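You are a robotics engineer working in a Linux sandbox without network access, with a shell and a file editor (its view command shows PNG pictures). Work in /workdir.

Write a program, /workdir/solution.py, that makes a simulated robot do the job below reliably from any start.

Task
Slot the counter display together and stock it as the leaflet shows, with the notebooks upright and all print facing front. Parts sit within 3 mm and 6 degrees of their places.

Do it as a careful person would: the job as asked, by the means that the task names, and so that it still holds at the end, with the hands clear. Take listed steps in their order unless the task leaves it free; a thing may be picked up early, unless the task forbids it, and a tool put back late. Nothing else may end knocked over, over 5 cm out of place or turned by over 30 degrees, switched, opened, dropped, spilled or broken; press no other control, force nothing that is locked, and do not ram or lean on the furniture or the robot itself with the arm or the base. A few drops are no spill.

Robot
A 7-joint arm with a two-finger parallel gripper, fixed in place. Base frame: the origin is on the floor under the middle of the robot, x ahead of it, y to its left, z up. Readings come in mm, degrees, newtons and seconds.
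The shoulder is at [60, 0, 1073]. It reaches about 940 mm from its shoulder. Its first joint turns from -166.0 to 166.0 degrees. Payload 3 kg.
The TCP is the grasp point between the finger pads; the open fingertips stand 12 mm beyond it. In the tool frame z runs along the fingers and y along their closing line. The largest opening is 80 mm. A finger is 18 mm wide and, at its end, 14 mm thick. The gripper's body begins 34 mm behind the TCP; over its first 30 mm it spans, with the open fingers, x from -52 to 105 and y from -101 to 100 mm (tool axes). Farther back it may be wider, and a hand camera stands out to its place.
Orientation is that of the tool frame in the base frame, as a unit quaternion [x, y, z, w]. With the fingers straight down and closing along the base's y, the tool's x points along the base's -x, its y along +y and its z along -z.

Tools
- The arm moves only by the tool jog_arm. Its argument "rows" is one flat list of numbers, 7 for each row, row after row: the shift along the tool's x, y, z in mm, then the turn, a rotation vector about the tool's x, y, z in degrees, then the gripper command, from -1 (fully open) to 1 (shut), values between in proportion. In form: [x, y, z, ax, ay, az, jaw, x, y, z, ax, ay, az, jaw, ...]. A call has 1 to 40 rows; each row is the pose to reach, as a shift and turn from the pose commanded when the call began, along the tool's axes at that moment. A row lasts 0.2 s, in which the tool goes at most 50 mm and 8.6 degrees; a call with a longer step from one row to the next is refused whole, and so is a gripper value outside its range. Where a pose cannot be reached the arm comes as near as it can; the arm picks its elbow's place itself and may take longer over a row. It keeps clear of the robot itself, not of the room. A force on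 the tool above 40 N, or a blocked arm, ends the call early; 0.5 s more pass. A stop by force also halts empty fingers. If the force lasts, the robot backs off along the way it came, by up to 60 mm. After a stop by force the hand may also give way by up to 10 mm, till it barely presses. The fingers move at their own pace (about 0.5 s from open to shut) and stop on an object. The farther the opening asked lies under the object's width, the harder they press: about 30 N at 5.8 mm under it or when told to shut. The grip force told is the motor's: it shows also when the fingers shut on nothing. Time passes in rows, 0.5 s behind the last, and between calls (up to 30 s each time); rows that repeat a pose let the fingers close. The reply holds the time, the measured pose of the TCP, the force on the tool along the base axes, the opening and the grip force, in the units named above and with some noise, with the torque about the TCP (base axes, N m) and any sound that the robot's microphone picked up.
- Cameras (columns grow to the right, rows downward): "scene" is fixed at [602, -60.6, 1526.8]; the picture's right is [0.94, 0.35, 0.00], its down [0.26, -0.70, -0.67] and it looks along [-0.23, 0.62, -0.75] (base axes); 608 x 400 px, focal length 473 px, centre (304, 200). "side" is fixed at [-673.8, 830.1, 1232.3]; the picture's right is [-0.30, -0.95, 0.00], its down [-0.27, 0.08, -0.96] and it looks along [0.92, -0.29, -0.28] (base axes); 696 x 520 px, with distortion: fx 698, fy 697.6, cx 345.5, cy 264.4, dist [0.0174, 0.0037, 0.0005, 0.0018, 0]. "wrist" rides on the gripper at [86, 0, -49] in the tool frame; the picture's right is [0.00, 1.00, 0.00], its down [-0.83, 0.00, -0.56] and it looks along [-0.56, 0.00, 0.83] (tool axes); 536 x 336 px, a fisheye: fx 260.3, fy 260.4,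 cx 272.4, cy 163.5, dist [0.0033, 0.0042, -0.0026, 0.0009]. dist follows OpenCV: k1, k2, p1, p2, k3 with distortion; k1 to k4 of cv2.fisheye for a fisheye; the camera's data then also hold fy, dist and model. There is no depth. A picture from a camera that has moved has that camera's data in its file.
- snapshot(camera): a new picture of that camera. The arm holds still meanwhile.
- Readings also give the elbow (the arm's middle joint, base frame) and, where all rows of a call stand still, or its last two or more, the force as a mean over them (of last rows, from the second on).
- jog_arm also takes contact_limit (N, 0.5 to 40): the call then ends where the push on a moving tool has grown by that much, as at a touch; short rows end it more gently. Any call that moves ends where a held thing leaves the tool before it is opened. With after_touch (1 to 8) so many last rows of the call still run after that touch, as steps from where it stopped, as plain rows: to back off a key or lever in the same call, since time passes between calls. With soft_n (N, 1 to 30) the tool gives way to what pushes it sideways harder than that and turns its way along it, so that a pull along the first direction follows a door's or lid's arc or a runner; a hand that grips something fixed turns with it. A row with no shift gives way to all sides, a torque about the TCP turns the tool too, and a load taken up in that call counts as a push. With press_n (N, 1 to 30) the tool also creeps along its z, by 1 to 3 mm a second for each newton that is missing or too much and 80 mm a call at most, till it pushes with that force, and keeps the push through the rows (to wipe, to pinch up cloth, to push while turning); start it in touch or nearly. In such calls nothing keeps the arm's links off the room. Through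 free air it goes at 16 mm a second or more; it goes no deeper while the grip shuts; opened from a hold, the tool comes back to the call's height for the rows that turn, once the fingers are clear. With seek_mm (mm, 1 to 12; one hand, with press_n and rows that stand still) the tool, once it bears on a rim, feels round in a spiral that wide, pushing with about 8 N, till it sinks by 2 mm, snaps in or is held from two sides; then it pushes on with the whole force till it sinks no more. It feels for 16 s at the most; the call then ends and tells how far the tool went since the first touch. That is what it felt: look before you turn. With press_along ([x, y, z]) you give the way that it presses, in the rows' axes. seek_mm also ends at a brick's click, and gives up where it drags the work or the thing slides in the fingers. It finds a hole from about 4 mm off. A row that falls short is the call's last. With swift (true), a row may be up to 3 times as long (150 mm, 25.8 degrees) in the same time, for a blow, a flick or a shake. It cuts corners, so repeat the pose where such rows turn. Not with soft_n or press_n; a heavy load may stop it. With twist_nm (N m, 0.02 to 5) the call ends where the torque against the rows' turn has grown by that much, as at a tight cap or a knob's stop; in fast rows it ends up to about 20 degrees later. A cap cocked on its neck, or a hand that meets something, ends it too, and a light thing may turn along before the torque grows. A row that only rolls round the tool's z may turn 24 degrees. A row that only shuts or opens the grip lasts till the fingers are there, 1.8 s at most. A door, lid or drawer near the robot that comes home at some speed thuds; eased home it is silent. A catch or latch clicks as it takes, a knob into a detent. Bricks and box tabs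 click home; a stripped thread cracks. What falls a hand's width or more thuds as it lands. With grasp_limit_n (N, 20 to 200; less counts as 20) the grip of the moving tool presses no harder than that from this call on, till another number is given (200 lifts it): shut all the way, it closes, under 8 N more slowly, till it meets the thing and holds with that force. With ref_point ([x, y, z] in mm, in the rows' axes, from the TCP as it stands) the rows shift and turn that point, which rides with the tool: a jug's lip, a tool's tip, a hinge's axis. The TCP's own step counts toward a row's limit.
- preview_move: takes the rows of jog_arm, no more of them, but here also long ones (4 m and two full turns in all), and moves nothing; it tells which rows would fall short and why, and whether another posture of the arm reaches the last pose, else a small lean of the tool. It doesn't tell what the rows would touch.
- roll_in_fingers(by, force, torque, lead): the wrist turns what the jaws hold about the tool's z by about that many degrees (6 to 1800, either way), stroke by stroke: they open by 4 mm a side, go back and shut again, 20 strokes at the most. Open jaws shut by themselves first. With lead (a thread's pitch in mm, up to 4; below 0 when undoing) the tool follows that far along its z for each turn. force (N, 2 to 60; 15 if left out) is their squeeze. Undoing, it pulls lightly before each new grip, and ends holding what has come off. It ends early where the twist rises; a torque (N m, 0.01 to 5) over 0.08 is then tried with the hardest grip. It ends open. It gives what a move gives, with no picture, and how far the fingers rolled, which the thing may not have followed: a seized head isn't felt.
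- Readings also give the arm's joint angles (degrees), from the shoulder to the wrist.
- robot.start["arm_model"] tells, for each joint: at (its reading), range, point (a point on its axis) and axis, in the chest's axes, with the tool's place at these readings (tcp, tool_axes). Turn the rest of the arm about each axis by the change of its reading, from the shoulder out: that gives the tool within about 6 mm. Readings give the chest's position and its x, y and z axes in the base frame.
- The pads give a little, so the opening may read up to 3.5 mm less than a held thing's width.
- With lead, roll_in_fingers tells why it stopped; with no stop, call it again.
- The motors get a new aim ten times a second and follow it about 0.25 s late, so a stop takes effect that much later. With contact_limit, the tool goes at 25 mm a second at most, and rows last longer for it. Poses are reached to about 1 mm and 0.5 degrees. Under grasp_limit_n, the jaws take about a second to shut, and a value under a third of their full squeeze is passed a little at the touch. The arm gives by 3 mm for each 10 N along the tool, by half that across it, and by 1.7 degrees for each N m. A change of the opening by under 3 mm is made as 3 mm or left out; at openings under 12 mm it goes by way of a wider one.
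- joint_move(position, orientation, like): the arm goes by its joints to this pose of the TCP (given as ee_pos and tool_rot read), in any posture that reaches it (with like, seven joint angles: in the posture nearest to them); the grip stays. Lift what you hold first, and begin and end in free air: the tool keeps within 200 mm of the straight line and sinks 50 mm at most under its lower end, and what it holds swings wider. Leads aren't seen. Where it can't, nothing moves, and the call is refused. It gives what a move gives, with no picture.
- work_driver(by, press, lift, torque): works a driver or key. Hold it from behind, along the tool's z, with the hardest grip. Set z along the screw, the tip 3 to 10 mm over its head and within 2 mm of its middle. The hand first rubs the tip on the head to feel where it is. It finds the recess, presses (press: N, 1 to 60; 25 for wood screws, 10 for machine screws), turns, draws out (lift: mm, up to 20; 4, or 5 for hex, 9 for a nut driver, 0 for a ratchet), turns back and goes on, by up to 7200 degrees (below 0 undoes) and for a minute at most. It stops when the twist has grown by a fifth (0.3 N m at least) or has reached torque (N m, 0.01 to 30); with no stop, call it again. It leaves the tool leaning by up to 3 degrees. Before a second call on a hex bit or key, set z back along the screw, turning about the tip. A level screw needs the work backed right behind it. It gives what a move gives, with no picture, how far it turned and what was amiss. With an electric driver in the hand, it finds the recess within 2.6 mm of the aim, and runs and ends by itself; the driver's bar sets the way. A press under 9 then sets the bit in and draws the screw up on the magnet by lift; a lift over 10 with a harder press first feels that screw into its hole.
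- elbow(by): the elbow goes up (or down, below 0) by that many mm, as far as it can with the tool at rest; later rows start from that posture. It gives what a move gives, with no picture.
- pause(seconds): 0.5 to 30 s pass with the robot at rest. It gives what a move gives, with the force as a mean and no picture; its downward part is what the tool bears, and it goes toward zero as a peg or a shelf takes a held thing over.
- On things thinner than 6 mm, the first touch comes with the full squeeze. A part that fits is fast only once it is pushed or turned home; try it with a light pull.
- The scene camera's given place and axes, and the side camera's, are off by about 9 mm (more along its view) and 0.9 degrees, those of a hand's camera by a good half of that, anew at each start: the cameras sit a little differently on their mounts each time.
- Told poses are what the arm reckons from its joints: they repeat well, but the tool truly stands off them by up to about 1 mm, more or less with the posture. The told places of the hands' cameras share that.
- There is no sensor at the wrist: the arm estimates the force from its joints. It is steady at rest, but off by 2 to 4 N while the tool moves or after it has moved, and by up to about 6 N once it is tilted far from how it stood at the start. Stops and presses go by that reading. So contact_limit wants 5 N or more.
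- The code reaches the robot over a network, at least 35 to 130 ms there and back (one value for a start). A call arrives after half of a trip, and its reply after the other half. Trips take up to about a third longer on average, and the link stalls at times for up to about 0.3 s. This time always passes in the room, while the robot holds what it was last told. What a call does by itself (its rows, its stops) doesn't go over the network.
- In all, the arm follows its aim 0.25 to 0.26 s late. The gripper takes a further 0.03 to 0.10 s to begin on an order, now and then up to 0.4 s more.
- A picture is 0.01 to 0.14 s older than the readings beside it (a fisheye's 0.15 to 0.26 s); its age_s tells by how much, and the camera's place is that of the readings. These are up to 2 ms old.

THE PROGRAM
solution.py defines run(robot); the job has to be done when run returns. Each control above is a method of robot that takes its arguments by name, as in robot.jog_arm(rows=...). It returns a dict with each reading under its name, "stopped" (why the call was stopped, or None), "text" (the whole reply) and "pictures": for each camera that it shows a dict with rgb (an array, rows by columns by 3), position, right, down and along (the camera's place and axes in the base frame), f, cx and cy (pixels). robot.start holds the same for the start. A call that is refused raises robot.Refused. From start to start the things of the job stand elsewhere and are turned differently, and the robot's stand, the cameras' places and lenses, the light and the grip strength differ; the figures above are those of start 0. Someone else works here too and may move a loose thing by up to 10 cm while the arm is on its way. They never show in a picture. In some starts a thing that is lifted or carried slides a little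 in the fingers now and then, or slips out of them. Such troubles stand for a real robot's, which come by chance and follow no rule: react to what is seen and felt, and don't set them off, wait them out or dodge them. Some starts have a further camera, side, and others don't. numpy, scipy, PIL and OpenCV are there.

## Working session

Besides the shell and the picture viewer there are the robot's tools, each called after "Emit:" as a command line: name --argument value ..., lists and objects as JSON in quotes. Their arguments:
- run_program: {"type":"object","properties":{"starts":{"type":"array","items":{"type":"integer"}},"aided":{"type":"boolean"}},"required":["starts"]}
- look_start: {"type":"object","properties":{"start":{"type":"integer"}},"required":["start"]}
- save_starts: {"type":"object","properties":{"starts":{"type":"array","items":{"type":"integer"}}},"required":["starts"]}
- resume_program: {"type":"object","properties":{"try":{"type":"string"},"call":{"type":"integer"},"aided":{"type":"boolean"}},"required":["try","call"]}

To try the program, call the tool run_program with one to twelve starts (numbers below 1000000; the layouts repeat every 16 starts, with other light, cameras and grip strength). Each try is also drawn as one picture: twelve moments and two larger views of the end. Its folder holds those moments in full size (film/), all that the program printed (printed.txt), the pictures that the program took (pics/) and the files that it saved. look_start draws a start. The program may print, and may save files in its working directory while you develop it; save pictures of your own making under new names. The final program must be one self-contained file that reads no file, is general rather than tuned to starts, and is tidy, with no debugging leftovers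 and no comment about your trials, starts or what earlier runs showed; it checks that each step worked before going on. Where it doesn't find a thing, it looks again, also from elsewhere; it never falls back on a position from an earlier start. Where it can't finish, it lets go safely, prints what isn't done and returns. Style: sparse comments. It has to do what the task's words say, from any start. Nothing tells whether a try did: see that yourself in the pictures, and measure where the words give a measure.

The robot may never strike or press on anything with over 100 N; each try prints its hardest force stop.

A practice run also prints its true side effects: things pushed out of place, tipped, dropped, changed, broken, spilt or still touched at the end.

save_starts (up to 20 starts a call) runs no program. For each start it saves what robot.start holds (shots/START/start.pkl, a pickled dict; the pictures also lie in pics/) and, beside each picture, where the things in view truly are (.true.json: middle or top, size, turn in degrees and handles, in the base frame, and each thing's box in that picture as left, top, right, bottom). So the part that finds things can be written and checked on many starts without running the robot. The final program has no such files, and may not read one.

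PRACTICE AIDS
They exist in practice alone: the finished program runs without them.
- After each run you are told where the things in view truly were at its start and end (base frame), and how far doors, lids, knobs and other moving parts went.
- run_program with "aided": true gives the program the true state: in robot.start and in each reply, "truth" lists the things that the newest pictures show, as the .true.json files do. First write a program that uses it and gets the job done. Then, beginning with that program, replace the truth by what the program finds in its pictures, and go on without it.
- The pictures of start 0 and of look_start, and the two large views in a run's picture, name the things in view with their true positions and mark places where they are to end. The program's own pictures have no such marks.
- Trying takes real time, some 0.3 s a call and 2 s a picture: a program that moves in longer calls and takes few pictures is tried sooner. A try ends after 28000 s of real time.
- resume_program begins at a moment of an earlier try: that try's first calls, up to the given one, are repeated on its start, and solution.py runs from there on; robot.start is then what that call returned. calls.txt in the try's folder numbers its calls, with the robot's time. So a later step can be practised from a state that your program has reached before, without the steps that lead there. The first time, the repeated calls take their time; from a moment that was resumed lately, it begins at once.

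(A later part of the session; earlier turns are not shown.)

```bash
cd /workdir/dev; cat p4_arm.py; cat p7_run.py
```

```text
# ---------------------------------------------------------------- moving

DOWN = np.diag([-1.0, 1, -1, 1])
STRETCH = 706.0
SLACK = 30.0  # room kept under a carried part, in case it slides down in the fingers
HAND_BOXES = np.array([
    [(-28, -101, -107), (28, 101, -34)],   # body
    [(-55, -25, -85), (-28, 25, -45)],
    [(75, -18, -82), (113, 18, -44)],      # camera
    [(28, -15, -95), (95, 15, -68)],
    [(-48, -90, -165), (48, 90, -107)],    # last link
], float)
FINGER_BOXES = np.array([[(-9, 0, -6), (9, 14, 12)], [(-9, 8, -21), (9, 21, -6)], [(-10, 16, -40), (10, 27, -21)]], float)
FINGERTIP = 12.2


class Trouble(Exception):
    """A step went wrong; it may be tried again."""


class Lost(Exception):
    """A part is beyond help."""


def pointing_down(position, yaw, lean=0.0):
    """A hand pose whose camera looks towards yaw; lean swings the fingers that way."""
    return standing(*position, yaw) @ pose(turn=(0, -lean, 0)) @ DOWN


def coordinates(hand):
    """Azimuth, radius, height, yaw from the azimuth, and tilt: smooth to move in for this arm."""
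    axis = np.cross((0, 0, -1), hand[:3, 2])
    tilt = unit(axis) * np.degrees(np.arctan2(np.linalg.norm(axis), -hand[2, 2]))
    yaw, azimuth = heading(pose(turn=-tilt) @ hand @ DOWN), bearing(hand[:3, 3])
    return np.r_[azimuth, radius(hand[:3, 3]), hand[2, 3], wrap(yaw - azimuth - 45) + 45,
                 carry(standing(0, 0, 0, -yaw), tilt)[:2]]


def from_coordinates(c):
    return standing(*polar(*c[:3]), c[0] + c[3]) @ pose(turn=(c[4], c[5], 0)) @ DOWN


def between(start, goal, step, eased=False):
    """Poses from start (left out) to goal, at most step mm or a fifth as many degrees apart."""
    a, b = coordinates(start), coordinates(goal)
    d = b - a
    length = np.linalg.norm([np.radians(d[0]) * max(a[1], b[1]), d[1], d[2]])
    count = max(1, int(np.ceil(max(length / step, np.linalg.norm([d[0] + d[3], d[4], d[5]]) * 5 / step))))
    speeds = np.r_[0.3, 0.7, np.ones(count - 2), 0.7, 0.3] if eased and count > 2 else np.ones(count)
    return [from_coordinates(a + d * share) for share in np.cumsum(speeds) / speeds.sum()]


def links(hand):
    """Where the flange, wrist and elbow would be with the elbow up."""
    axis = hand[:3, 2]
    flange = hand[:3, 3] - 207 * axis
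    forearm = flange - SHOULDER
    for _ in range(3):
        wrist = flange - 88 * unit(forearm - forearm @ axis * axis)
        span, way = np.linalg.norm(wrist - SHOULDER), unit(wrist - SHOULDER)
        along = (327 ** 2 - 393 ** 2 + span ** 2) / (2 * span)
        elbow = SHOULDER + along * way + np.sqrt(max(327 ** 2 - along ** 2, 0)) * unit((0, 0, 1) - way[2] * way)
        forearm = wrist - elbow
    return flange, wrist, elbow


def in_reach(hand):
    flange, wrist, _ = links(hand)
    x, y, _ = (wrist - flange) @ hand[:3, :3]
    turns = wrap(np.degrees(np.arctan2(y, x)) - 45), coordinates(hand)[3] - 45
    return np.linalg.norm(wrist - SHOULDER) < STRETCH and np.abs(turns).max() < 154


def pulled_in(hand):
    """The pose, drawn towards the robot as far as the arm's length asks."""
    c = coordinates(hand)
    while np.linalg.norm(links(from_coordinates(c))[1] - SHOULDER) > STRETCH - 12 and c[1] > 300:
        c[1] -= 2
    return from_coordinates(c)


def crossing(start, goal):
    """A way through the free air above the things that stays within reach."""
    return [pulled_in(hand) for hand in between(start, goal, 38, eased=True)]


def box_distance(points, lo, hi):
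    out = np.maximum(lo - points, points - hi)
    return (np.linalg.norm(out.clip(0), axis=-1) + out.max(-1).clip(None, 0)).min(initial=99)


def lowest(frame, boxes):
    return frame[2, 3] + (boxes * frame[2, :3]).min(1).sum(1).min()


def finger_clearance(hand, opening, cloud):
    """How far the fingers stay from the points; they may touch the table."""
    points = carry(inverse(hand), cloud[np.linalg.norm(cloud - hand[:3, 3], axis=1) < 120])
    points[:, 1] = np.abs(points[:, 1]) - opening / 2
    tips = np.array([[(-9, -opening / 2 - 14, 0), (9, opening / 2 + 14, FINGERTIP)]])
    return min(box_distance(points[:, None], FINGER_BOXES[:, 0], FINGER_BOXES[:, 1]), 3 * (lowest(hand, tips) - TABLE + 2))


def clearance(hand, cloud, load=None):
    """How far the hand, the wrist and a load (body, pose in the hand) stay from the points and the table."""
    near = cloud[np.linalg.norm(cloud - hand[:3, 3], axis=1) < 380]
    gaps = [box_distance(carry(inverse(hand), near)[:, None], HAND_BOXES[:, 0], HAND_BOXES[:, 1])]
    for a, b in itertools.pairwise(links(hand)):
        along = ((near - a) @ (b - a) / ((b - a) @ (b - a))).clip(0, 1)
        gaps.append(np.linalg.norm(near - a - along[:, None] * (b - a), axis=1).min(initial=999) - 62)
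    gaps.append(lowest(hand, HAND_BOXES) - TABLE)
    gaps.append(min(links(hand)[0][2], links(hand)[1][2]) - 62 - TABLE)
    if load:
        body, local = load
        gaps.append(box_distance(carry(inverse(hand @ local), near), body.corners.min(0) - (0, 0, SLACK), body.corners.max(0)) + 4)
    return min(gaps)


def way_clearance(poses, cloud, load=None, enough=-99):
    least = 99
    for hand in [poses[0]] + [h for a, b in itertools.pairwise(poses) for h in between(a, b, 16)]:
        least = min(least, clearance(hand, cloud, load) if in_reach(hand) else -99)
        if least <= enough:
            break
    return least


def way_out(low, height, cloud, load=None):
    """The clearest way from a pose among the things up to the travelling height, and its clearance."""
    wanted = min(clearance(low, cloud, load) - 1, 18)
    best, best_gap = [low], -99
    sidesteps = [(0, 0)] + [(d, a) for d in (35, 70, 110) for a in range(0, 360, 45)]
    for distance, angle in sidesteps:
        a = np.radians(coordinates(low)[[0, 3]].sum() + angle)
        aside = shifted(low, distance * np.cos(a), distance * np.sin(a))
        top = pulled_in(shifted(aside, z=max(height - low[2, 3], 0)))
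        way = [low] + [aside] * (distance > 0) + [top]
        gap = way_clearance(way, cloud, load, best_gap + 3)
        if gap > best_gap + 3:
            best, best_gap = way, gap
        if best_gap >= wanted:
            break
    return best, best_gap


class Arm:
    def __init__(self, robot):
        self.robot, self.reading = robot, robot.start
        self.lens, self.fix, self.jaw = Lens(), np.eye(4), -1.0
        self.held = self.last_held = None
        self.mount = inverse(self.read_pose()) @ View(robot.start["pictures"]["wrist"], self.lens, None, 0).told

    def read_pose(self):
        m = pose(self.reading["ee_pos"])
        m[:3, :3] = Rotation.from_quat(self.reading["tool_rot"]).as_matrix()
        return m

    @property
    def pose(self):
        """The hand's pose, made to agree with the camera's in the last picture."""
        return self.read_pose() @ self.fix

    @property
    def opening(self):
        return self.reading["opening"]

    def look(self):
        view = View(self.robot.snapshot(camera="wrist")["pictures"]["wrist"], self.lens, None, self.opening)
        view.hand, view.read = view.told @ inverse(self.mount), self.read_pose()
        self.fix = inverse(view.read) @ view.hand
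        return view

    def follow(self, poses, **options):
        """Runs through the poses; tells whether nothing stopped the arm."""
        while poses:
            here = self.pose
            turned = [abs((coordinates(p) - coordinates(here))[[0, 3]].sum()) > 150 for p in poses[:39]]
            count = turned.index(True) if any(turned) else len(turned)
            batch, poses = poses[:count], poses[count:]
            rows = [np.r_[twist(inverse(here) @ p), self.jaw] for p in batch + batch[-1:]]
            self.reading = self.robot.jog_arm(rows=np.ravel(rows).tolist(), **options)
            if self.held and (self.opening < 1.5 or "left the tool" in (self.reading["stopped"] or "")):
                part, self.held = self.held, None
                self.last_held = self.pose @ part.local
                part.put(None, None)
                raise Trouble(f"the {part.name} has slipped out of the fingers")
            if self.reading["stopped"] or "out of reach" in self.reading["text"]:
                note("stop", self.reading["stopped"] or "out of reach", self.reading["ee_pos"], self.reading["wrist_force"])  #D
                return False
        return True

    def sweep(self, poses):
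        if not self.follow(poses):
            raise Trouble(self.reading["stopped"] or "out of reach")

    def move(self, *goals, step=40):
        self.sweep([p for a, b in itertools.pairwise((self.pose,) + goals) for p in between(a, b, step, eased=True)])

    def feel(self, *goals, force=6, step=1.5):
        """Moves slowly until something is touched; tells whether the goal was reached without a touch."""
        way = [p for a, b in itertools.pairwise((self.pose,) + goals) for p in between(a, b, step)]
        return self.follow(way, contact_limit=force)

    def sound(self, goal):
        """Like feel, but a touch counts only if it is felt twice in the same place."""
        last = self.pose + np.inf
        while not self.feel(goal):
            if np.linalg.norm((self.pose - last)[:3, 3]) < 1.5:
                return False
            last = self.pose
        return True

    def raise_elbow(self):
        if abs(self.reading["joint angles"][2]) > 35:
            self.reading = self.robot.elbow(by=300)
            note("elbow", self.reading["joint angles"], self.reading["text"][:80])  #D

    def grip(self, opening):
        self.jaw = 1 - opening / 40
        self.reading = self.robot.jog_arm(rows=[0, 0, 0, 0, 0, 0, self.jaw] * 3)


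# ---------------------------------------------------------------- the job

class Job(Rescuer):
    def retry(self, action, *arguments):
        for tries_left in range(5, -1, -1):
            try:
                return action(*arguments)
            except Trouble as trouble:
                note("trouble", str(trouble))  #D
                if not tries_left:
                    raise

    def homeward(self, part):
        holder, rest = self.homes[part]
        if part is self.scene.header:
            return Step(part, holder, rest, 32, (0, 10), [])
        return Step(part, holder, rest, 16, (0, -4.4 - part.corners[:, 1].max()), [], "slot")

    def install(self, step):
        scene, part = self.scene, step.part
        note("=====", part.name, self.arm.reading["t"])  #D
        if self.arm.held:
            self.place(self.homeward(part))
        if part.parent is None:
            self.rescue(step)
        elif part is scene.boards[2] and part.local[1, 3] > 0 and abs(part.local[0, 3]) < 70:
            self.draw_out(step)
        self.transfer(step)
        if not self.is_seated(step):
            note("trouble", "not seated")  #D
        self.done.append(part)

    def put_holders_back(self):
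        for holder, where in self.dragged.items():
            if holder is not self.scene.plinth and np.linalg.norm((holder.local - where)[:3, 3]) > 30:
                self.retry(self.drag, holder, where)

    def run(self):
        try:
            self.survey()
            for step in self.steps:
                self.retry(self.install, step)
            self.put_holders_back()
        except (Trouble, Lost) as trouble:
            print("Stopped:", trouble)
        self.rise()
        missing = [step.part.name for step in self.steps if step.part not in self.done]
        if missing:
            print("Not done:", ", ".join(missing))


def run(robot):
    Job(robot).run()
```

```bash
cd /workdir/dev; sed -n 1,290p p5_job.py
```

```text
# ---------------------------------------------------------------- handling the parts

CLEAR = TABLE + 285
FLAT = (5, 5, 0, 0, 0, 3)
UNSURE = (2, 1.5, 3, 2, 1.5, 1)
IN_PLANE = np.array([1, 0, 1, 0, 1, 0])
NARROW = (-85, 40, 310), (0, 0, 400), (85, 40, 310), (175, -20, 310)  # turn, distance back and height of the hand
WIDE = (-85, 85, 305), (0, 75, 305), (85, 85, 305), (175, 60, 305)

HALF_TURN = standing(0, 0, 0, 180)
LEAN = 12.0


class Step:
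    """Where a part goes and how it may be held.

    Shifted by beside, its foot would land on something entry mm above the seat. mouth tells how it gets
    in: "slot" is a plain one, "stepped" has one wall higher than the other, others are chamfered.
    """

    def __init__(self, part, base, seat, entry, beside, grasps, mouth=None, turnable=False):
        self.part, self.base, self.seat, self.entry, self.beside = part, base, seat, entry, beside
        self.grasps, self.mouth, self.hover = grasps, mouth, (*beside, entry + SLACK + 12)
        self.turns = [np.eye(4)] + [HALF_TURN] * turnable

    def leaning(self, side, shift, share=1.0):
        """The part's pose in the base when it leans, with the foot's lower edge shifted from the mouth."""
        toe = np.array([0, side * self.part.corners[:, 1].max(), 0])
        return self.seat @ pose(toe + shift + (0, 0, self.entry), (-side * share * LEAN, 0, 0)) @ pose(-toe)


def grasp(x, z, side, y=0.0, tilt=0.0):
    """The hand's pose in a part's frame, with the camera towards side * x."""
    return pointing_down((x, y, z), 90 + 90 * side, tilt)


def width(part, hold):
    """How wide the part is between the pads."""
    return np.ptp(carry(inverse(hold), part.solids[0].corners if part.colour == "orange" else part.corners)[:, 1])


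def grasps_at(*places):
    return [grasp(x, z, side) for x, z in places for side in (1, -1)]


def leaflet_steps(scene):
    plinth, steps = scene.plinth, []
    for side, s in zip(scene.sides, (-1, 1)):
        steps.append(Step(side, plinth, standing(s * SLOT_X, SLOT_Y, 8, 90), 14, (0, -5.5 * s), grasps_at((8, 88), (14, 100)), "slot"))
    for board, y, entry, beside, z in zip(scene.boards, (-PITCH, 0, PITCH), (58.6, 84, 104), (-3, -3, 6), (42.5, 68.5, 88)):
        steps.append(Step(board, plinth, standing(0, SLOT_Y + y, PLINTH_TOP), entry, (6, beside),
                          [grasp(30 * s, z, s) for s in (1, -1)], "stepped" if beside < 0 else None, turnable=True))
    steps[-1].grasps = [grasp(end * x, 87, side * end, tilt=side * tilt)
                        for x, tilt in ((30, 0), (40, 16), (30, 24), (62, 0)) for side in (1, -1) for end in (1, -1)]
    steps.append(Step(scene.divider, plinth, standing(0, SLOT_Y, 42, 90), 80, (7, 7), grasps_at((12, 96))))
    books = {book.name.split()[0]: book for book in scene.notebooks}
    for colour, x, row in (("green", 45, 0), ("red", -45, 0), ("blue", -45, 1), ("black", 45, 1)):
        seat = standing(x, SLOT_Y + PITCH * (row - 0.5), (PLINTH_TOP, 52)[row])
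        steps.append(Step(books[colour], plinth, seat, (82, 74)[row], (np.sign(x) * 10, 3 * row), grasps_at((2, (100, 111)[row]), (2, 111))))
    steps.append(Step(scene.header, plinth, standing(0, HOLE_Y, 8), 14, (0, 10),
                      [grasp(x, 216, s, -POST_Y) for x in (0, 45, -45) for s in (1, -1)]))
    return steps


class Handler:
    """Finds the things and moves parts between the holders and the display."""

    def __init__(self, robot):
        self.robot, self.arm, self.scene = robot, Arm(robot), Scene()
        self.steps = leaflet_steps(self.scene)
        self.homes = {part: (part.parent, part.rest) for part in self.scene.parts}
        self.homes[self.scene.boards[2]] = self.homes[self.scene.boards[0]]
        self.dragged, self.done = {}, []

    # ------------------------------------------------------------ looking

    def overview(self, azimuth, r=520):
        return self.look_from(pointing_down(polar(azimuth, r, max(TABLE + 390, self.height())), azimuth, -10))

    def look_from(self, hand):
        self.rise()
        self.arm.sweep(crossing(self.arm.pose, hand))
        self.arm.raise_elbow()
        return self.arm.look()

    def look_round(self, centre, stations=WIDE):
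        """Pictures of a place on the table from all sides."""
        return [self.look_from(pointing_down(carry(standing(*centre[:2], TABLE, yaw), (-back, 0, z)), yaw, -8))
                for turn, back, z in stations for yaw in [bearing(centre) + turn]]

    def survey(self):
        scene, fixed = self.scene, self.robot.start["pictures"]["scene"]
        eye, along = np.array(fixed["position"]), np.array(fixed["along"])
        middle = bearing(eye + along * (TABLE - eye[2]) / along[2])
        self.arm.grip(80)
        views = [self.overview(middle + turn) for turn in (30, 0, -30)]
        further = [(middle + turn, r) for turn, r in ((-60, 520), (60, 520), (15, 620), (-15, 420), (95, 520), (-95, 520))]
        for base in scene.bases:
            while not find(scene, views[-4:], base, calibrated=base is not scene.plinth):
                if further:
                    azimuth, r = further.pop(0)
                    views.append(self.overview(np.clip(azimuth, -150, 150), r))
                elif base is scene.leaflet:
                    break
                else:
                    raise Trouble(f"the {base.name} was not found")
            if base is scene.plinth:
                self.calibrate()
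            note("found", base.name, twist(base.local)[[0, 1, 5]] if base.local is not None else None)  #D
        scene.table = table_top(scene, views)

    def calibrate(self):
        """Finds how the camera sits on the hand from pictures of the plinth and the fingers taken all round."""
        scene, arm, plinth = self.scene, self.arm, self.scene.plinth
        for _ in range(3):
            shots = self.look_round(plinth.world[:3, 3], NARROW)
            error = np.mean([twist(inverse(v.read @ arm.mount) @ v.told) for v in shots], 0)
            arm.mount = arm.mount @ pose(error[:3], error[3:])
            for view in shots:
                view.hand = view.told @ inverse(arm.mount)
            freedom = {plinth: FLAT, arm.lens: MOUNT}
            refine(scene, shots, freedom, (8, 6, 4, 3, 2, 1))
            sets = refine(scene, shots, freedom, (5, 4, 3, 2, 1, 0.7), also=[scene.hand])
            note("lens", twist(arm.lens.local), [(e.support(plinth), e.support(scene.hand)) for e in sets])  #D
            if min(edges.support(plinth) for edges in sets) > 0.62:
                return
            arm.lens.local = np.eye(4)
            find(scene, shots[-1:], plinth, calibrated=False)
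        raise Trouble("the plinth was lost from sight")

    def track(self, view, base, span=10, enough=0.58):
        """Updates the poses of a standing thing and its parts from a view; gives the edges if it was seen there."""
        group = self.scene.group(base)
        before = [body.local for body in group]
        fits = [(enough, None, before)]
        for reach in (0, span):
            if reach:
                search(self.scene, view, base, (reach, reach, 0, 0, 0, reach / 2))
            edges, = refine(self.scene, [view], {body: FLAT if body is base else body.play for body in group}, (3, 2, 1, 0.7))
            note("track", base.name, twist(inverse(before[0]) @ base.local)[[0, 1, 5]], edges.support(), len(edges.uv), [edges.support(b) for b in edges.bodies])  #D
            fits.append((edges.support(), edges, [body.local for body in group]))
            for body, local in zip(group, before):
                body.local = local
            if fits[-1][0] > 0.72:
                break
        _, edges, best = max(fits, key=lambda fit: fit[0])
        for body, local in zip(group, best):
            body.local = local
        return edges

    def look_closely(self, base):
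        if not self.track(self.arm.look(), base, 5, 0.48):
            raise Trouble(f"the {base.name} is not where it was")

    def locate(self, base):
        """Checks from above where a thing stands, and looks for it if it has been moved."""
        view = self.arm.look()
        if self.track(view, base):
            return
        note("trouble", "moved?", base.name)  #D
        if find(self.scene, [view], base):
            return
        centre = base.world[:3, 3]
        for turn, r in ((0, -90), (10, -150), (-10, -30)):
            if find(self.scene, [self.overview(bearing(centre) + turn, min(radius(centre) + r, 660))], base):
                return
        raise Trouble(f"the {base.name} was not found")

    # ------------------------------------------------------------ ways

    def cloud(self, without=None, above=15):
        things = [b for b in self.scene.known() if b is not without and not b.within(self.scene.hand)]
        points = np.vstack([carry(b.world, b.skin) for b in things] + [np.zeros((0, 3))])
        return points[points[:, 2] > TABLE + above]

    def load(self):
        held = self.arm.held
        return held and (held, held.local)

    def height(self, load=None):
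        """The hand's height for travelling above everything."""
        load = load or self.load()
        if not load:
            return CLEAR + 50
        hang = carry(load[1], load[0].corners)[:, 2].max()
        return max(CLEAR + 50, hang + (TABLE + 205 if load[0] is self.scene.header else CLEAR))

    def rise(self):
        here = self.arm.pose
        if here[2, 3] < self.height() - 15:
            way, gap = way_out(here, self.height(), self.cloud(), self.load())
            self.arm.move(*(way[1:] or [pulled_in(shifted(here, z=self.height() - here[2, 3]))]), step=30)

    def travel(self, goal):
        """Goes to where the hand can come down to goal from. A part is carried no higher than it must be."""
        here, cloud, load, top = self.arm.pose, self.cloud(), self.load(), self.height()
        lowest = max(here[2, 3], goal[2, 3]) if load and self.scene.leaflet.local is not None else top
        for height in [*np.arange(lowest, top, 30), top]:
            up, down = (way_out(end, height, cloud, load)[0] for end in (here, goal))
            across = crossing(up[-1], down[-1])
            if way_clearance(up[-1:] + across, cloud, load, 7) > 7:
                break
        note("travel", height - TABLE, len(up), len(down))  #D
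        self.arm.move(*up[1:], step=30)
        self.arm.sweep(across)
        if not load:
            self.arm.raise_elbow()

    def approach(self, base, goal):
        """Travels to base, checks where it stands and comes down to goal, given in its frame."""
        for _ in range(3):
            planned = base.world @ goal
            self.travel(planned)
            self.locate(base)
            if np.linalg.norm((base.world @ goal - planned)[:3, 3]) < 12 and np.linalg.norm((self.arm.pose - planned)[:2, 3]) < 200:
                break
        self.descend(base.world @ goal)

    def descend(self, goal):
        way, gap = way_out(goal, self.arm.pose[2, 3], self.cloud(), self.load())
        note("way", len(way), gap)  #D
        if gap < -1:
            raise Trouble("there is no clear way down")
        self.arm.move(*way[::-1], step=25)

    def lift_for(self, part):
        """How far a part must be raised to be free of its holder."""
        return SLACK + (42 if part is self.scene.header else 25)

    def opening_for(self, part):
        return 18 if part in self.scene.notebooks else 13

    def above(self, part, hold):
        """The hand's pose, in the part's frame, with the fingertips just clear of its top."""
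        return shifted(hold, z=part.corners[:, 2].max() - hold[2, 3] + 19)

    def reach_clearance(self, part, hold):
        cloud, clear = self.cloud(part), part.world @ self.above(part, hold)
        gap = way_clearance([part.world @ hold, clear], cloud)
        return min(gap, way_out(clear, self.height(), cloud)[1]) if gap > 0 else gap

    def pick_clearance(self, part, hold):
        cloud, hand, load = self.cloud(part), part.world @ hold, (part, inverse(hold))
        lifted = shifted(hand, z=self.lift_for(part))
        gap = min(way_clearance([hand, lifted], cloud), self.reach_clearance(part, hold))
        return min(gap, way_out(lifted, self.height(load), cloud, load)[1]) if gap > 0 else gap

    def lean_side(self, step, hold):
        """The side that a part can best lean to as it enters its slot, and the room there."""
        cloud = self.cloud(step.part)
        sides = [np.sign(step.beside[1])] if step.base is self.scene.plinth else [1, -1]  # the riser is close on the inside
        return max((way_clearance([step.base.world @ step.leaning(side, (0, 0, -2)) @ hold], cloud), side) for side in sides)[::-1]

    def place_clearance(self, step, hold):
        cloud, load = self.cloud(step.part), (step.part, inverse(hold))
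        hand, hover = step.base.world @ step.seat @ hold, step.base.world @ step.seat @ pose(step.hover) @ hold
        gap = way_clearance([hand, shifted(hand, z=step.entry), hover], cloud)
        if step.mouth == "slot":
            gap = min(gap, self.lean_side(step, hold)[1])
        return min(gap, way_out(hover, self.height(load), cloud, load)[1]) if gap > 0 else gap

    def choose(self, step):
        """The room at both ends with the first grasp that has enough, or else with the roomiest; and that grasp."""
        best = (-99, -99, None)
        for rank, hold in enumerate(step.grasps):
            gap = self.pick_clearance(step.part, hold)
            if min(gap, 7) - 0.4 * rank > best[0] and gap > 0:
                gap = min(gap, max(self.place_clearance(step, turn @ hold) for turn in step.turns))
                best = max(best, (min(gap, 7) - 0.4 * rank, gap, hold), key=lambda option: option[0])
            if best[0] > 7 - 0.4 * (rank + 1):
                break
        note("choose", step.part.name, best[1], rank)  #D
        return best[1:]

    def choose_pull(self, step):
        """The room for drawing a board along its groove from under the header's sign, the grasp and the new pose."""
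        board, best = step.part, (-99, None, None)
        start = board.local
        for end in (1, -1):
            goal = pose((end * 85 - start[0, 3], 0, 0)) @ start
            for (x, tilt), side in itertools.product(((85, 32), (87, 36), (88, 40)), (1, -1)):
                hold = grasp(end * x, 86, side * end, tilt=side * tilt)
                gap = self.reach_clearance(board, hold)
                board.local = goal
                if gap > max(best[0], 0):
                    ahead = carry(inverse(board.world), self.cloud(board)) * (end, 1, 1)
                    gap = min(gap, self.reach_clearance(board, hold), box_distance(ahead, (40, -2, 0), (104, 2, 100)) - 4)
                if gap > max(best[0], 0):
```

```bash
cd /workdir/dev; sed -n 291,540p p5_job.py
```

```text
                    best = max(best, (min(gap, self.choose(step)[0]), hold, goal), key=lambda option: option[0])
                board.local = start
                if best[0] > 3:
                    return best
        return best

    # ------------------------------------------------------------ handling

    def take(self, part, hold):
        """Takes a part that stands in a holder or in the display."""
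        arm, base = self.arm, part.parent
        arm.grip(self.opening_for(part) + 6 * (base is not self.scene.plinth))
        self.approach(base, part.local @ self.above(part, hold))
        self.look_closely(base)
        note("part", offset(part))  #D
        arm.move(part.world @ self.above(part, hold), step=10)
        if not arm.feel(part.world @ hold, force=7, step=3):
            raise Trouble(f"the fingers met something at the {part.name}")
        self.close_on(part, hold)

    def close_on(self, part, hold):
        arm, opening = self.arm, self.arm.opening
        arm.grip(0)
        if arm.opening < 2 or not -4 < arm.opening - width(part, hold) < 2.5:
            note("missed", arm.opening)  #D
            arm.grip(opening)
            raise Trouble(f"the {part.name} was missed")
        note("taken", twist(inverse(part.world) @ arm.pose @ inverse(hold)), arm.reading["grasp_force"], arm.reading["joint angles"])  #D
        taken = twist(inverse(hold) @ inverse(part.world) @ arm.pose) * IN_PLANE
        part.put(self.scene.hand, inverse(hold @ pose(taken[:3], taken[3:])))
        arm.held = part

    def aim(self, frame, foot):
        """The hand's pose that brings the held part's foot to a point in frame; a slight tilt is left as it is."""
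        part, here = self.arm.held, self.arm.pose
        goal = frame @ inverse(part.local)
        if np.linalg.norm(twist(inverse(goal) @ here)[3:]) < 0.55:
            goal[:3, :3] = here[:3, :3]
        return shifted(goal, *(carry(frame, foot) - carry(goal, part.local[:3, 3])))

    def foot(self, frame):
        return carry(inverse(frame) @ self.arm.pose, self.arm.held.local[:3, 3])

    def has_slid(self, step, frame):
        """Lowers the part beside the mouth: if it touches early, it hangs lower in the fingers than it did."""
        part = self.arm.held
        if self.arm.sound(self.aim(frame, (*step.beside, step.entry + 4))):
            return False
        slide = self.foot(frame)[2] - step.entry - 0.5
        note("slide", slide, self.arm.opening)  #D
        part.put(part.parent, part.local @ pose((0, 0, -slide)))
        self.arm.move(shifted(self.arm.pose, z=4), step=4)
        return True

    def toe_in(self, step, frame):
        """Sets the foot's edge into a plain slot with the part leaning, slides it to the wall and rights it."""
        arm, hold, half = self.arm, inverse(self.arm.held.local), step.part.corners[:, 1].max()
        side = self.lean_side(step, hold)[0]
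        for x, y in ((0, 0), (1.2, 0), (-1.2, 0), (0, 1), (0, -1), (2.4, 0.5), (-2.4, -0.5)):
            first, *rest = (step.base.world @ step.leaning(side, (x, y + side * across, z), share) @ hold for across, z, share in (
                (-half, 4, 1), (-half, -2, 1), (2, -3, 1), (2, -5, 0), (0, -7, 0)))
            arm.move(first, step=8)
            arm.feel(*rest[:2], force=10, step=1)
            arm.feel(*rest[2:], force=8, step=2.5)
            note("toe", (x, y), self.foot(frame), arm.reading["wrist_force"])  #D
            if self.foot(frame)[2] < step.entry - 4.5:
                return True
            arm.move(shifted(arm.pose, z=7), step=4)
        return False

    def enter(self, step, frame):
        """Brings the part from beside the mouth into it; tells whether that worked."""
        if step.mouth == "slot":
            return self.toe_in(step, frame)
        if step.mouth == "stepped":
            x, z = step.beside[0], step.entry
            self.arm.feel(*[self.aim(frame, foot) for foot in ((x, 1.3, z + 4), (x, 1.3, z - 3), (x, 0.3, z - 8), (x, 0.3, z - 24))], force=9)
            note("stepped", self.foot(frame), self.arm.reading["wrist_force"])  #D
            self.arm.feel(self.aim(frame, (0, 0, self.foot(frame)[2])))
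        else:
            self.arm.move(self.aim(frame, (0, 0, step.entry + 4)), step=4)
        return True

    def push_home(self, step, frame):
        """Lowers the held part onto its seat, feeling round where it sticks; tells whether it got there."""
        arm, far = self.arm, 9 if step.part is self.scene.header else 4
        along = [(s * k, 0) for k in range(1, far + 1) for s in (1, -1)]
        across = [(0, 1), (0, -1), (1, 1), (-1, -1), (1, -1), (-1, 1), (0, 2), (0, -2)]
        stride = (2.5, 1.8) if step.part is self.scene.header else (1.3, 0.9)
        centre = aside = self.foot(frame)[:2] * (step.mouth == "slot")
        left, lowest = [], np.inf
        while True:
            arm.feel(*[self.aim(frame, (*aside, z)) for z in (self.foot(frame)[2], -4)])
            foot = self.foot(frame)
            note("insert", aside, foot, twist(inverse(frame) @ arm.pose @ step.part.local)[3:], arm.reading["wrist_force"])  #D
            if foot[2] < (35 if step.base is self.scene.plinth and step.part in self.scene.notebooks else 4):
                return True
            if foot[2] < lowest - 4:
                centre, lowest = foot[:2] if foot[2] < step.entry - 6 else aside, foot[2]
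                left = along[:6] + across[:2] + along[6:] + across[2:] if foot[2] < 26 else across[:2] + along[:2] + across[2:] + along[2:]
            if not left:
                return False
            aside = centre + np.multiply(left.pop(0), stride)
            arm.move(shifted(arm.pose, z=5), step=4)

    def place(self, step):
        arm, part, base = self.arm, step.part, step.base
        turn = max(step.turns, key=lambda turn: self.place_clearance(step, turn @ inverse(part.local)))
        part.put(part.parent, part.local @ turn)
        self.approach(base, step.seat @ pose(step.hover) @ inverse(part.local))
        self.look_closely(base)
        frame = base.world @ step.seat
        note("hover", twist(inverse(frame) @ part.world))  #D
        arm.move(self.aim(frame, step.hover), step=6)
        if self.has_slid(step, frame) and base is self.scene.plinth and part not in self.scene.notebooks + [self.scene.header]:
            trouble = f"the {part.name} has slid in the fingers"
        elif self.enter(step, frame) and self.push_home(step, frame):
            return self.release(base, step.seat)
        else:
            trouble = f"the {part.name} does not go in"
        arm.move(shifted(arm.pose, z=step.hover[2] - self.foot(frame)[2]), step=5)
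        raise Trouble(trouble)

    def release(self, base, seat):
        arm, part = self.arm, self.arm.held
        hold, arm.held = inverse(part.local), None
        arm.grip(self.opening_for(part))
        part.put(base, seat)
        arm.move(shifted(arm.pose, z=max(self.above(part, hold)[2, 3] - hold[2, 3], 15) + 6), step=8)

    def look_at(self, part):
        """Takes a picture of a standing part's face from nearby."""
        arm, cloud, here = self.arm, self.cloud(), self.arm.pose
        front = -part.world[:3, 1]
        ways = [[here, shifted(here, z=up), shifted(here, *(side * 55 * front + (0, 0, up)))]
                for up in (25, 60, 100) for side in (1, -1)]
        way = next((w for w in ways if way_clearance(w, cloud, enough=8) > 8), None)
        if way:
            arm.move(*way[1:], step=25)
        else:
            self.rise()
        return arm.look()

    def is_seated(self, step):
        part = step.part
        view = self.look_at(part)
        if not self.track(view, step.base, 8, 0.48):
            return False
        search(self.scene, view, part, (2, 0, 6, 4, 0, 0))
        edges, = refine(self.scene, [view], {part: UNSURE}, (2, 1, 0.7))
        off = offset(part)
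        note("seated", off, edges.support())  #D
        return edges.support() > 0.45 and max(*np.abs(off[:2]), off[2]) < 4 and np.linalg.norm(off[3:]) < 6

    def handle(self, base, goal):
        """The hold, on the plinth's riser or a holder's rails, with most room for sliding it to goal; and that room."""
        if base is self.scene.plinth:
            holds = [grasp(x * side, 42, side, -4.5) for x in (-20, 20) for side in (1, -1)]
        else:
            holds = [grasp(x, 23, side, y) for y in (-90, -35) for x in (0, -70, 70) for side in (1, -1)]
        start, gaps = base.local, np.full(len(holds), 10.0)
        for base.local in (goal, start):
            cloud = self.cloud()
            for k, hold in enumerate(holds):
                hand = base.world @ hold
                gaps[k] = min(gaps[k], way_clearance([hand, shifted(hand, z=40)], cloud, enough=0))
                if gaps[k] > 0:
                    gaps[k] = min(gaps[k], way_out(shifted(hand, z=40), self.height(), cloud)[1])
        return holds[gaps.argmax()], gaps.max()

    def drag(self, base, goal):
        """Slides the plinth or a holder over the table."""
        arm, width = self.arm, 10 if base is self.scene.plinth else 21
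        hold, gap = self.handle(base, goal)
        note("drag", base.name, (goal - base.local)[:2, 3], twist(hold), gap)  #D
        if gap < 1:
            raise Trouble(f"there is no room to move the {base.name}")
        arm.grip(width + 15)
        self.approach(base, shifted(hold, z=40))
        self.look_closely(base)
        arm.move(base.world @ shifted(hold, z=26), step=10)
        try:
            if not arm.feel(base.world @ hold, force=7, step=3):
                raise Trouble(f"the fingers met something at the {base.name}")
            arm.grip(0)
            if not -4 < arm.opening - width < 2:
                raise Trouble(f"the {base.name} was missed")
            self.dragged.setdefault(base, base.local)
            hold = inverse(base.world) @ arm.pose
            arrived = arm.feel(goal @ hold, force=20, step=4)
            moved = arm.pose @ inverse(hold)
            base.local = standing(*moved[:2, 3], TABLE, heading(moved))
            note("drag", arrived, arm.reading["wrist_force"], arm.opening)  #D
        finally:
            arm.grip(width + 15)
            arm.move(shifted(arm.pose, z=40), step=10)

    def may_slide(self, base, goal):
        others = np.vstack([carry(b.world, b.skin) for b in self.scene.known() if not (b.within(base) or b is self.scene.hand)])
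        others = others[others[:, 2] < TABLE + 140] * (1, 1, 0)
        size = base.corners.max(0) * (1, 1, 0) + (0, 0, 50)
        gaps = [box_distance(carry(inverse(base.local + (goal - base.local) * share), others) * (1, 1, 0), -size, size)
                for share in (0, 0.3, 0.6, 1)]
        return min(gaps[1:]) > min(gaps[0], 6)

    def helpful_move(self, plan, step):
        """The shortest slide of a holder or the plinth after which plan finds room for the step."""
        moves = list(itertools.product([step.part.parent], range(25, 146, 20), (0, 25, -25, 50, -50)))
        moves += itertools.product(self.scene.bases[:3], (25, 45, 70, 95, 120), range(0, 360, 30))
        for base, distance, turn in sorted(moves, key=lambda move: move[1] + 30 * (abs(wrap(move[2])) > 50)):
            start, a = base.local, np.radians(bearing(base.local[:3, 3]) + turn)
            short, goal = (shifted(start, -d * np.cos(a), -d * np.sin(a)) for d in (distance - 5, distance))
            free = self.may_slide(base, goal)
            for base.local in (short, goal):
                free = free and plan(step)[0] > 1.5 and (base is not self.scene.plinth or self.leaves_room())
            base.local = start
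            if free and self.handle(base, goal)[1] > 2:
                return base, goal

    def make_room(self, plan, step):
        """Gives what plan finds for the step, first sliding something out of the way or nearer if need be."""
        gap, *found = plan(step)
        move = gap < 1.5 and self.helpful_move(plan, step)
        if move:
            self.drag(*move)
            gap, *found = plan(step)
        if gap < 0:
            raise Trouble(f"there is no room to move the {step.part.name}")
        return found

    def leaves_room(self):
        """Whether the arm reaches all places in the display."""
        return all(any(in_reach(step.base.world @ step.seat @ pose((0, 0, z)) @ turn @ hold) for hold in step.grasps for turn in step.turns)
                   for step in self.steps if step.part not in self.done for z in (0, step.hover[2]))

    def transfer(self, step):
        self.take(step.part, *self.make_room(self.choose, step))
        self.arm.move(shifted(self.arm.pose, z=self.lift_for(step.part)), step=8)
        self.place(step)

    def draw_out(self, step):
        """Pulls the board under the header's sign along its groove, holding it aslant by an end."""
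        board, holder = step.part, step.part.parent
        hold, goal = self.make_room(self.choose_pull, step)
        start = board.local
        self.take(board, hold)
        self.arm.feel(pose(holder.world[:3, :3] @ (goal - start)[:3, 3]) @ self.arm.pose, force=12, step=4)
        self.release(holder, standing(self.foot(holder.world)[0], start[1, 3], 8))
```

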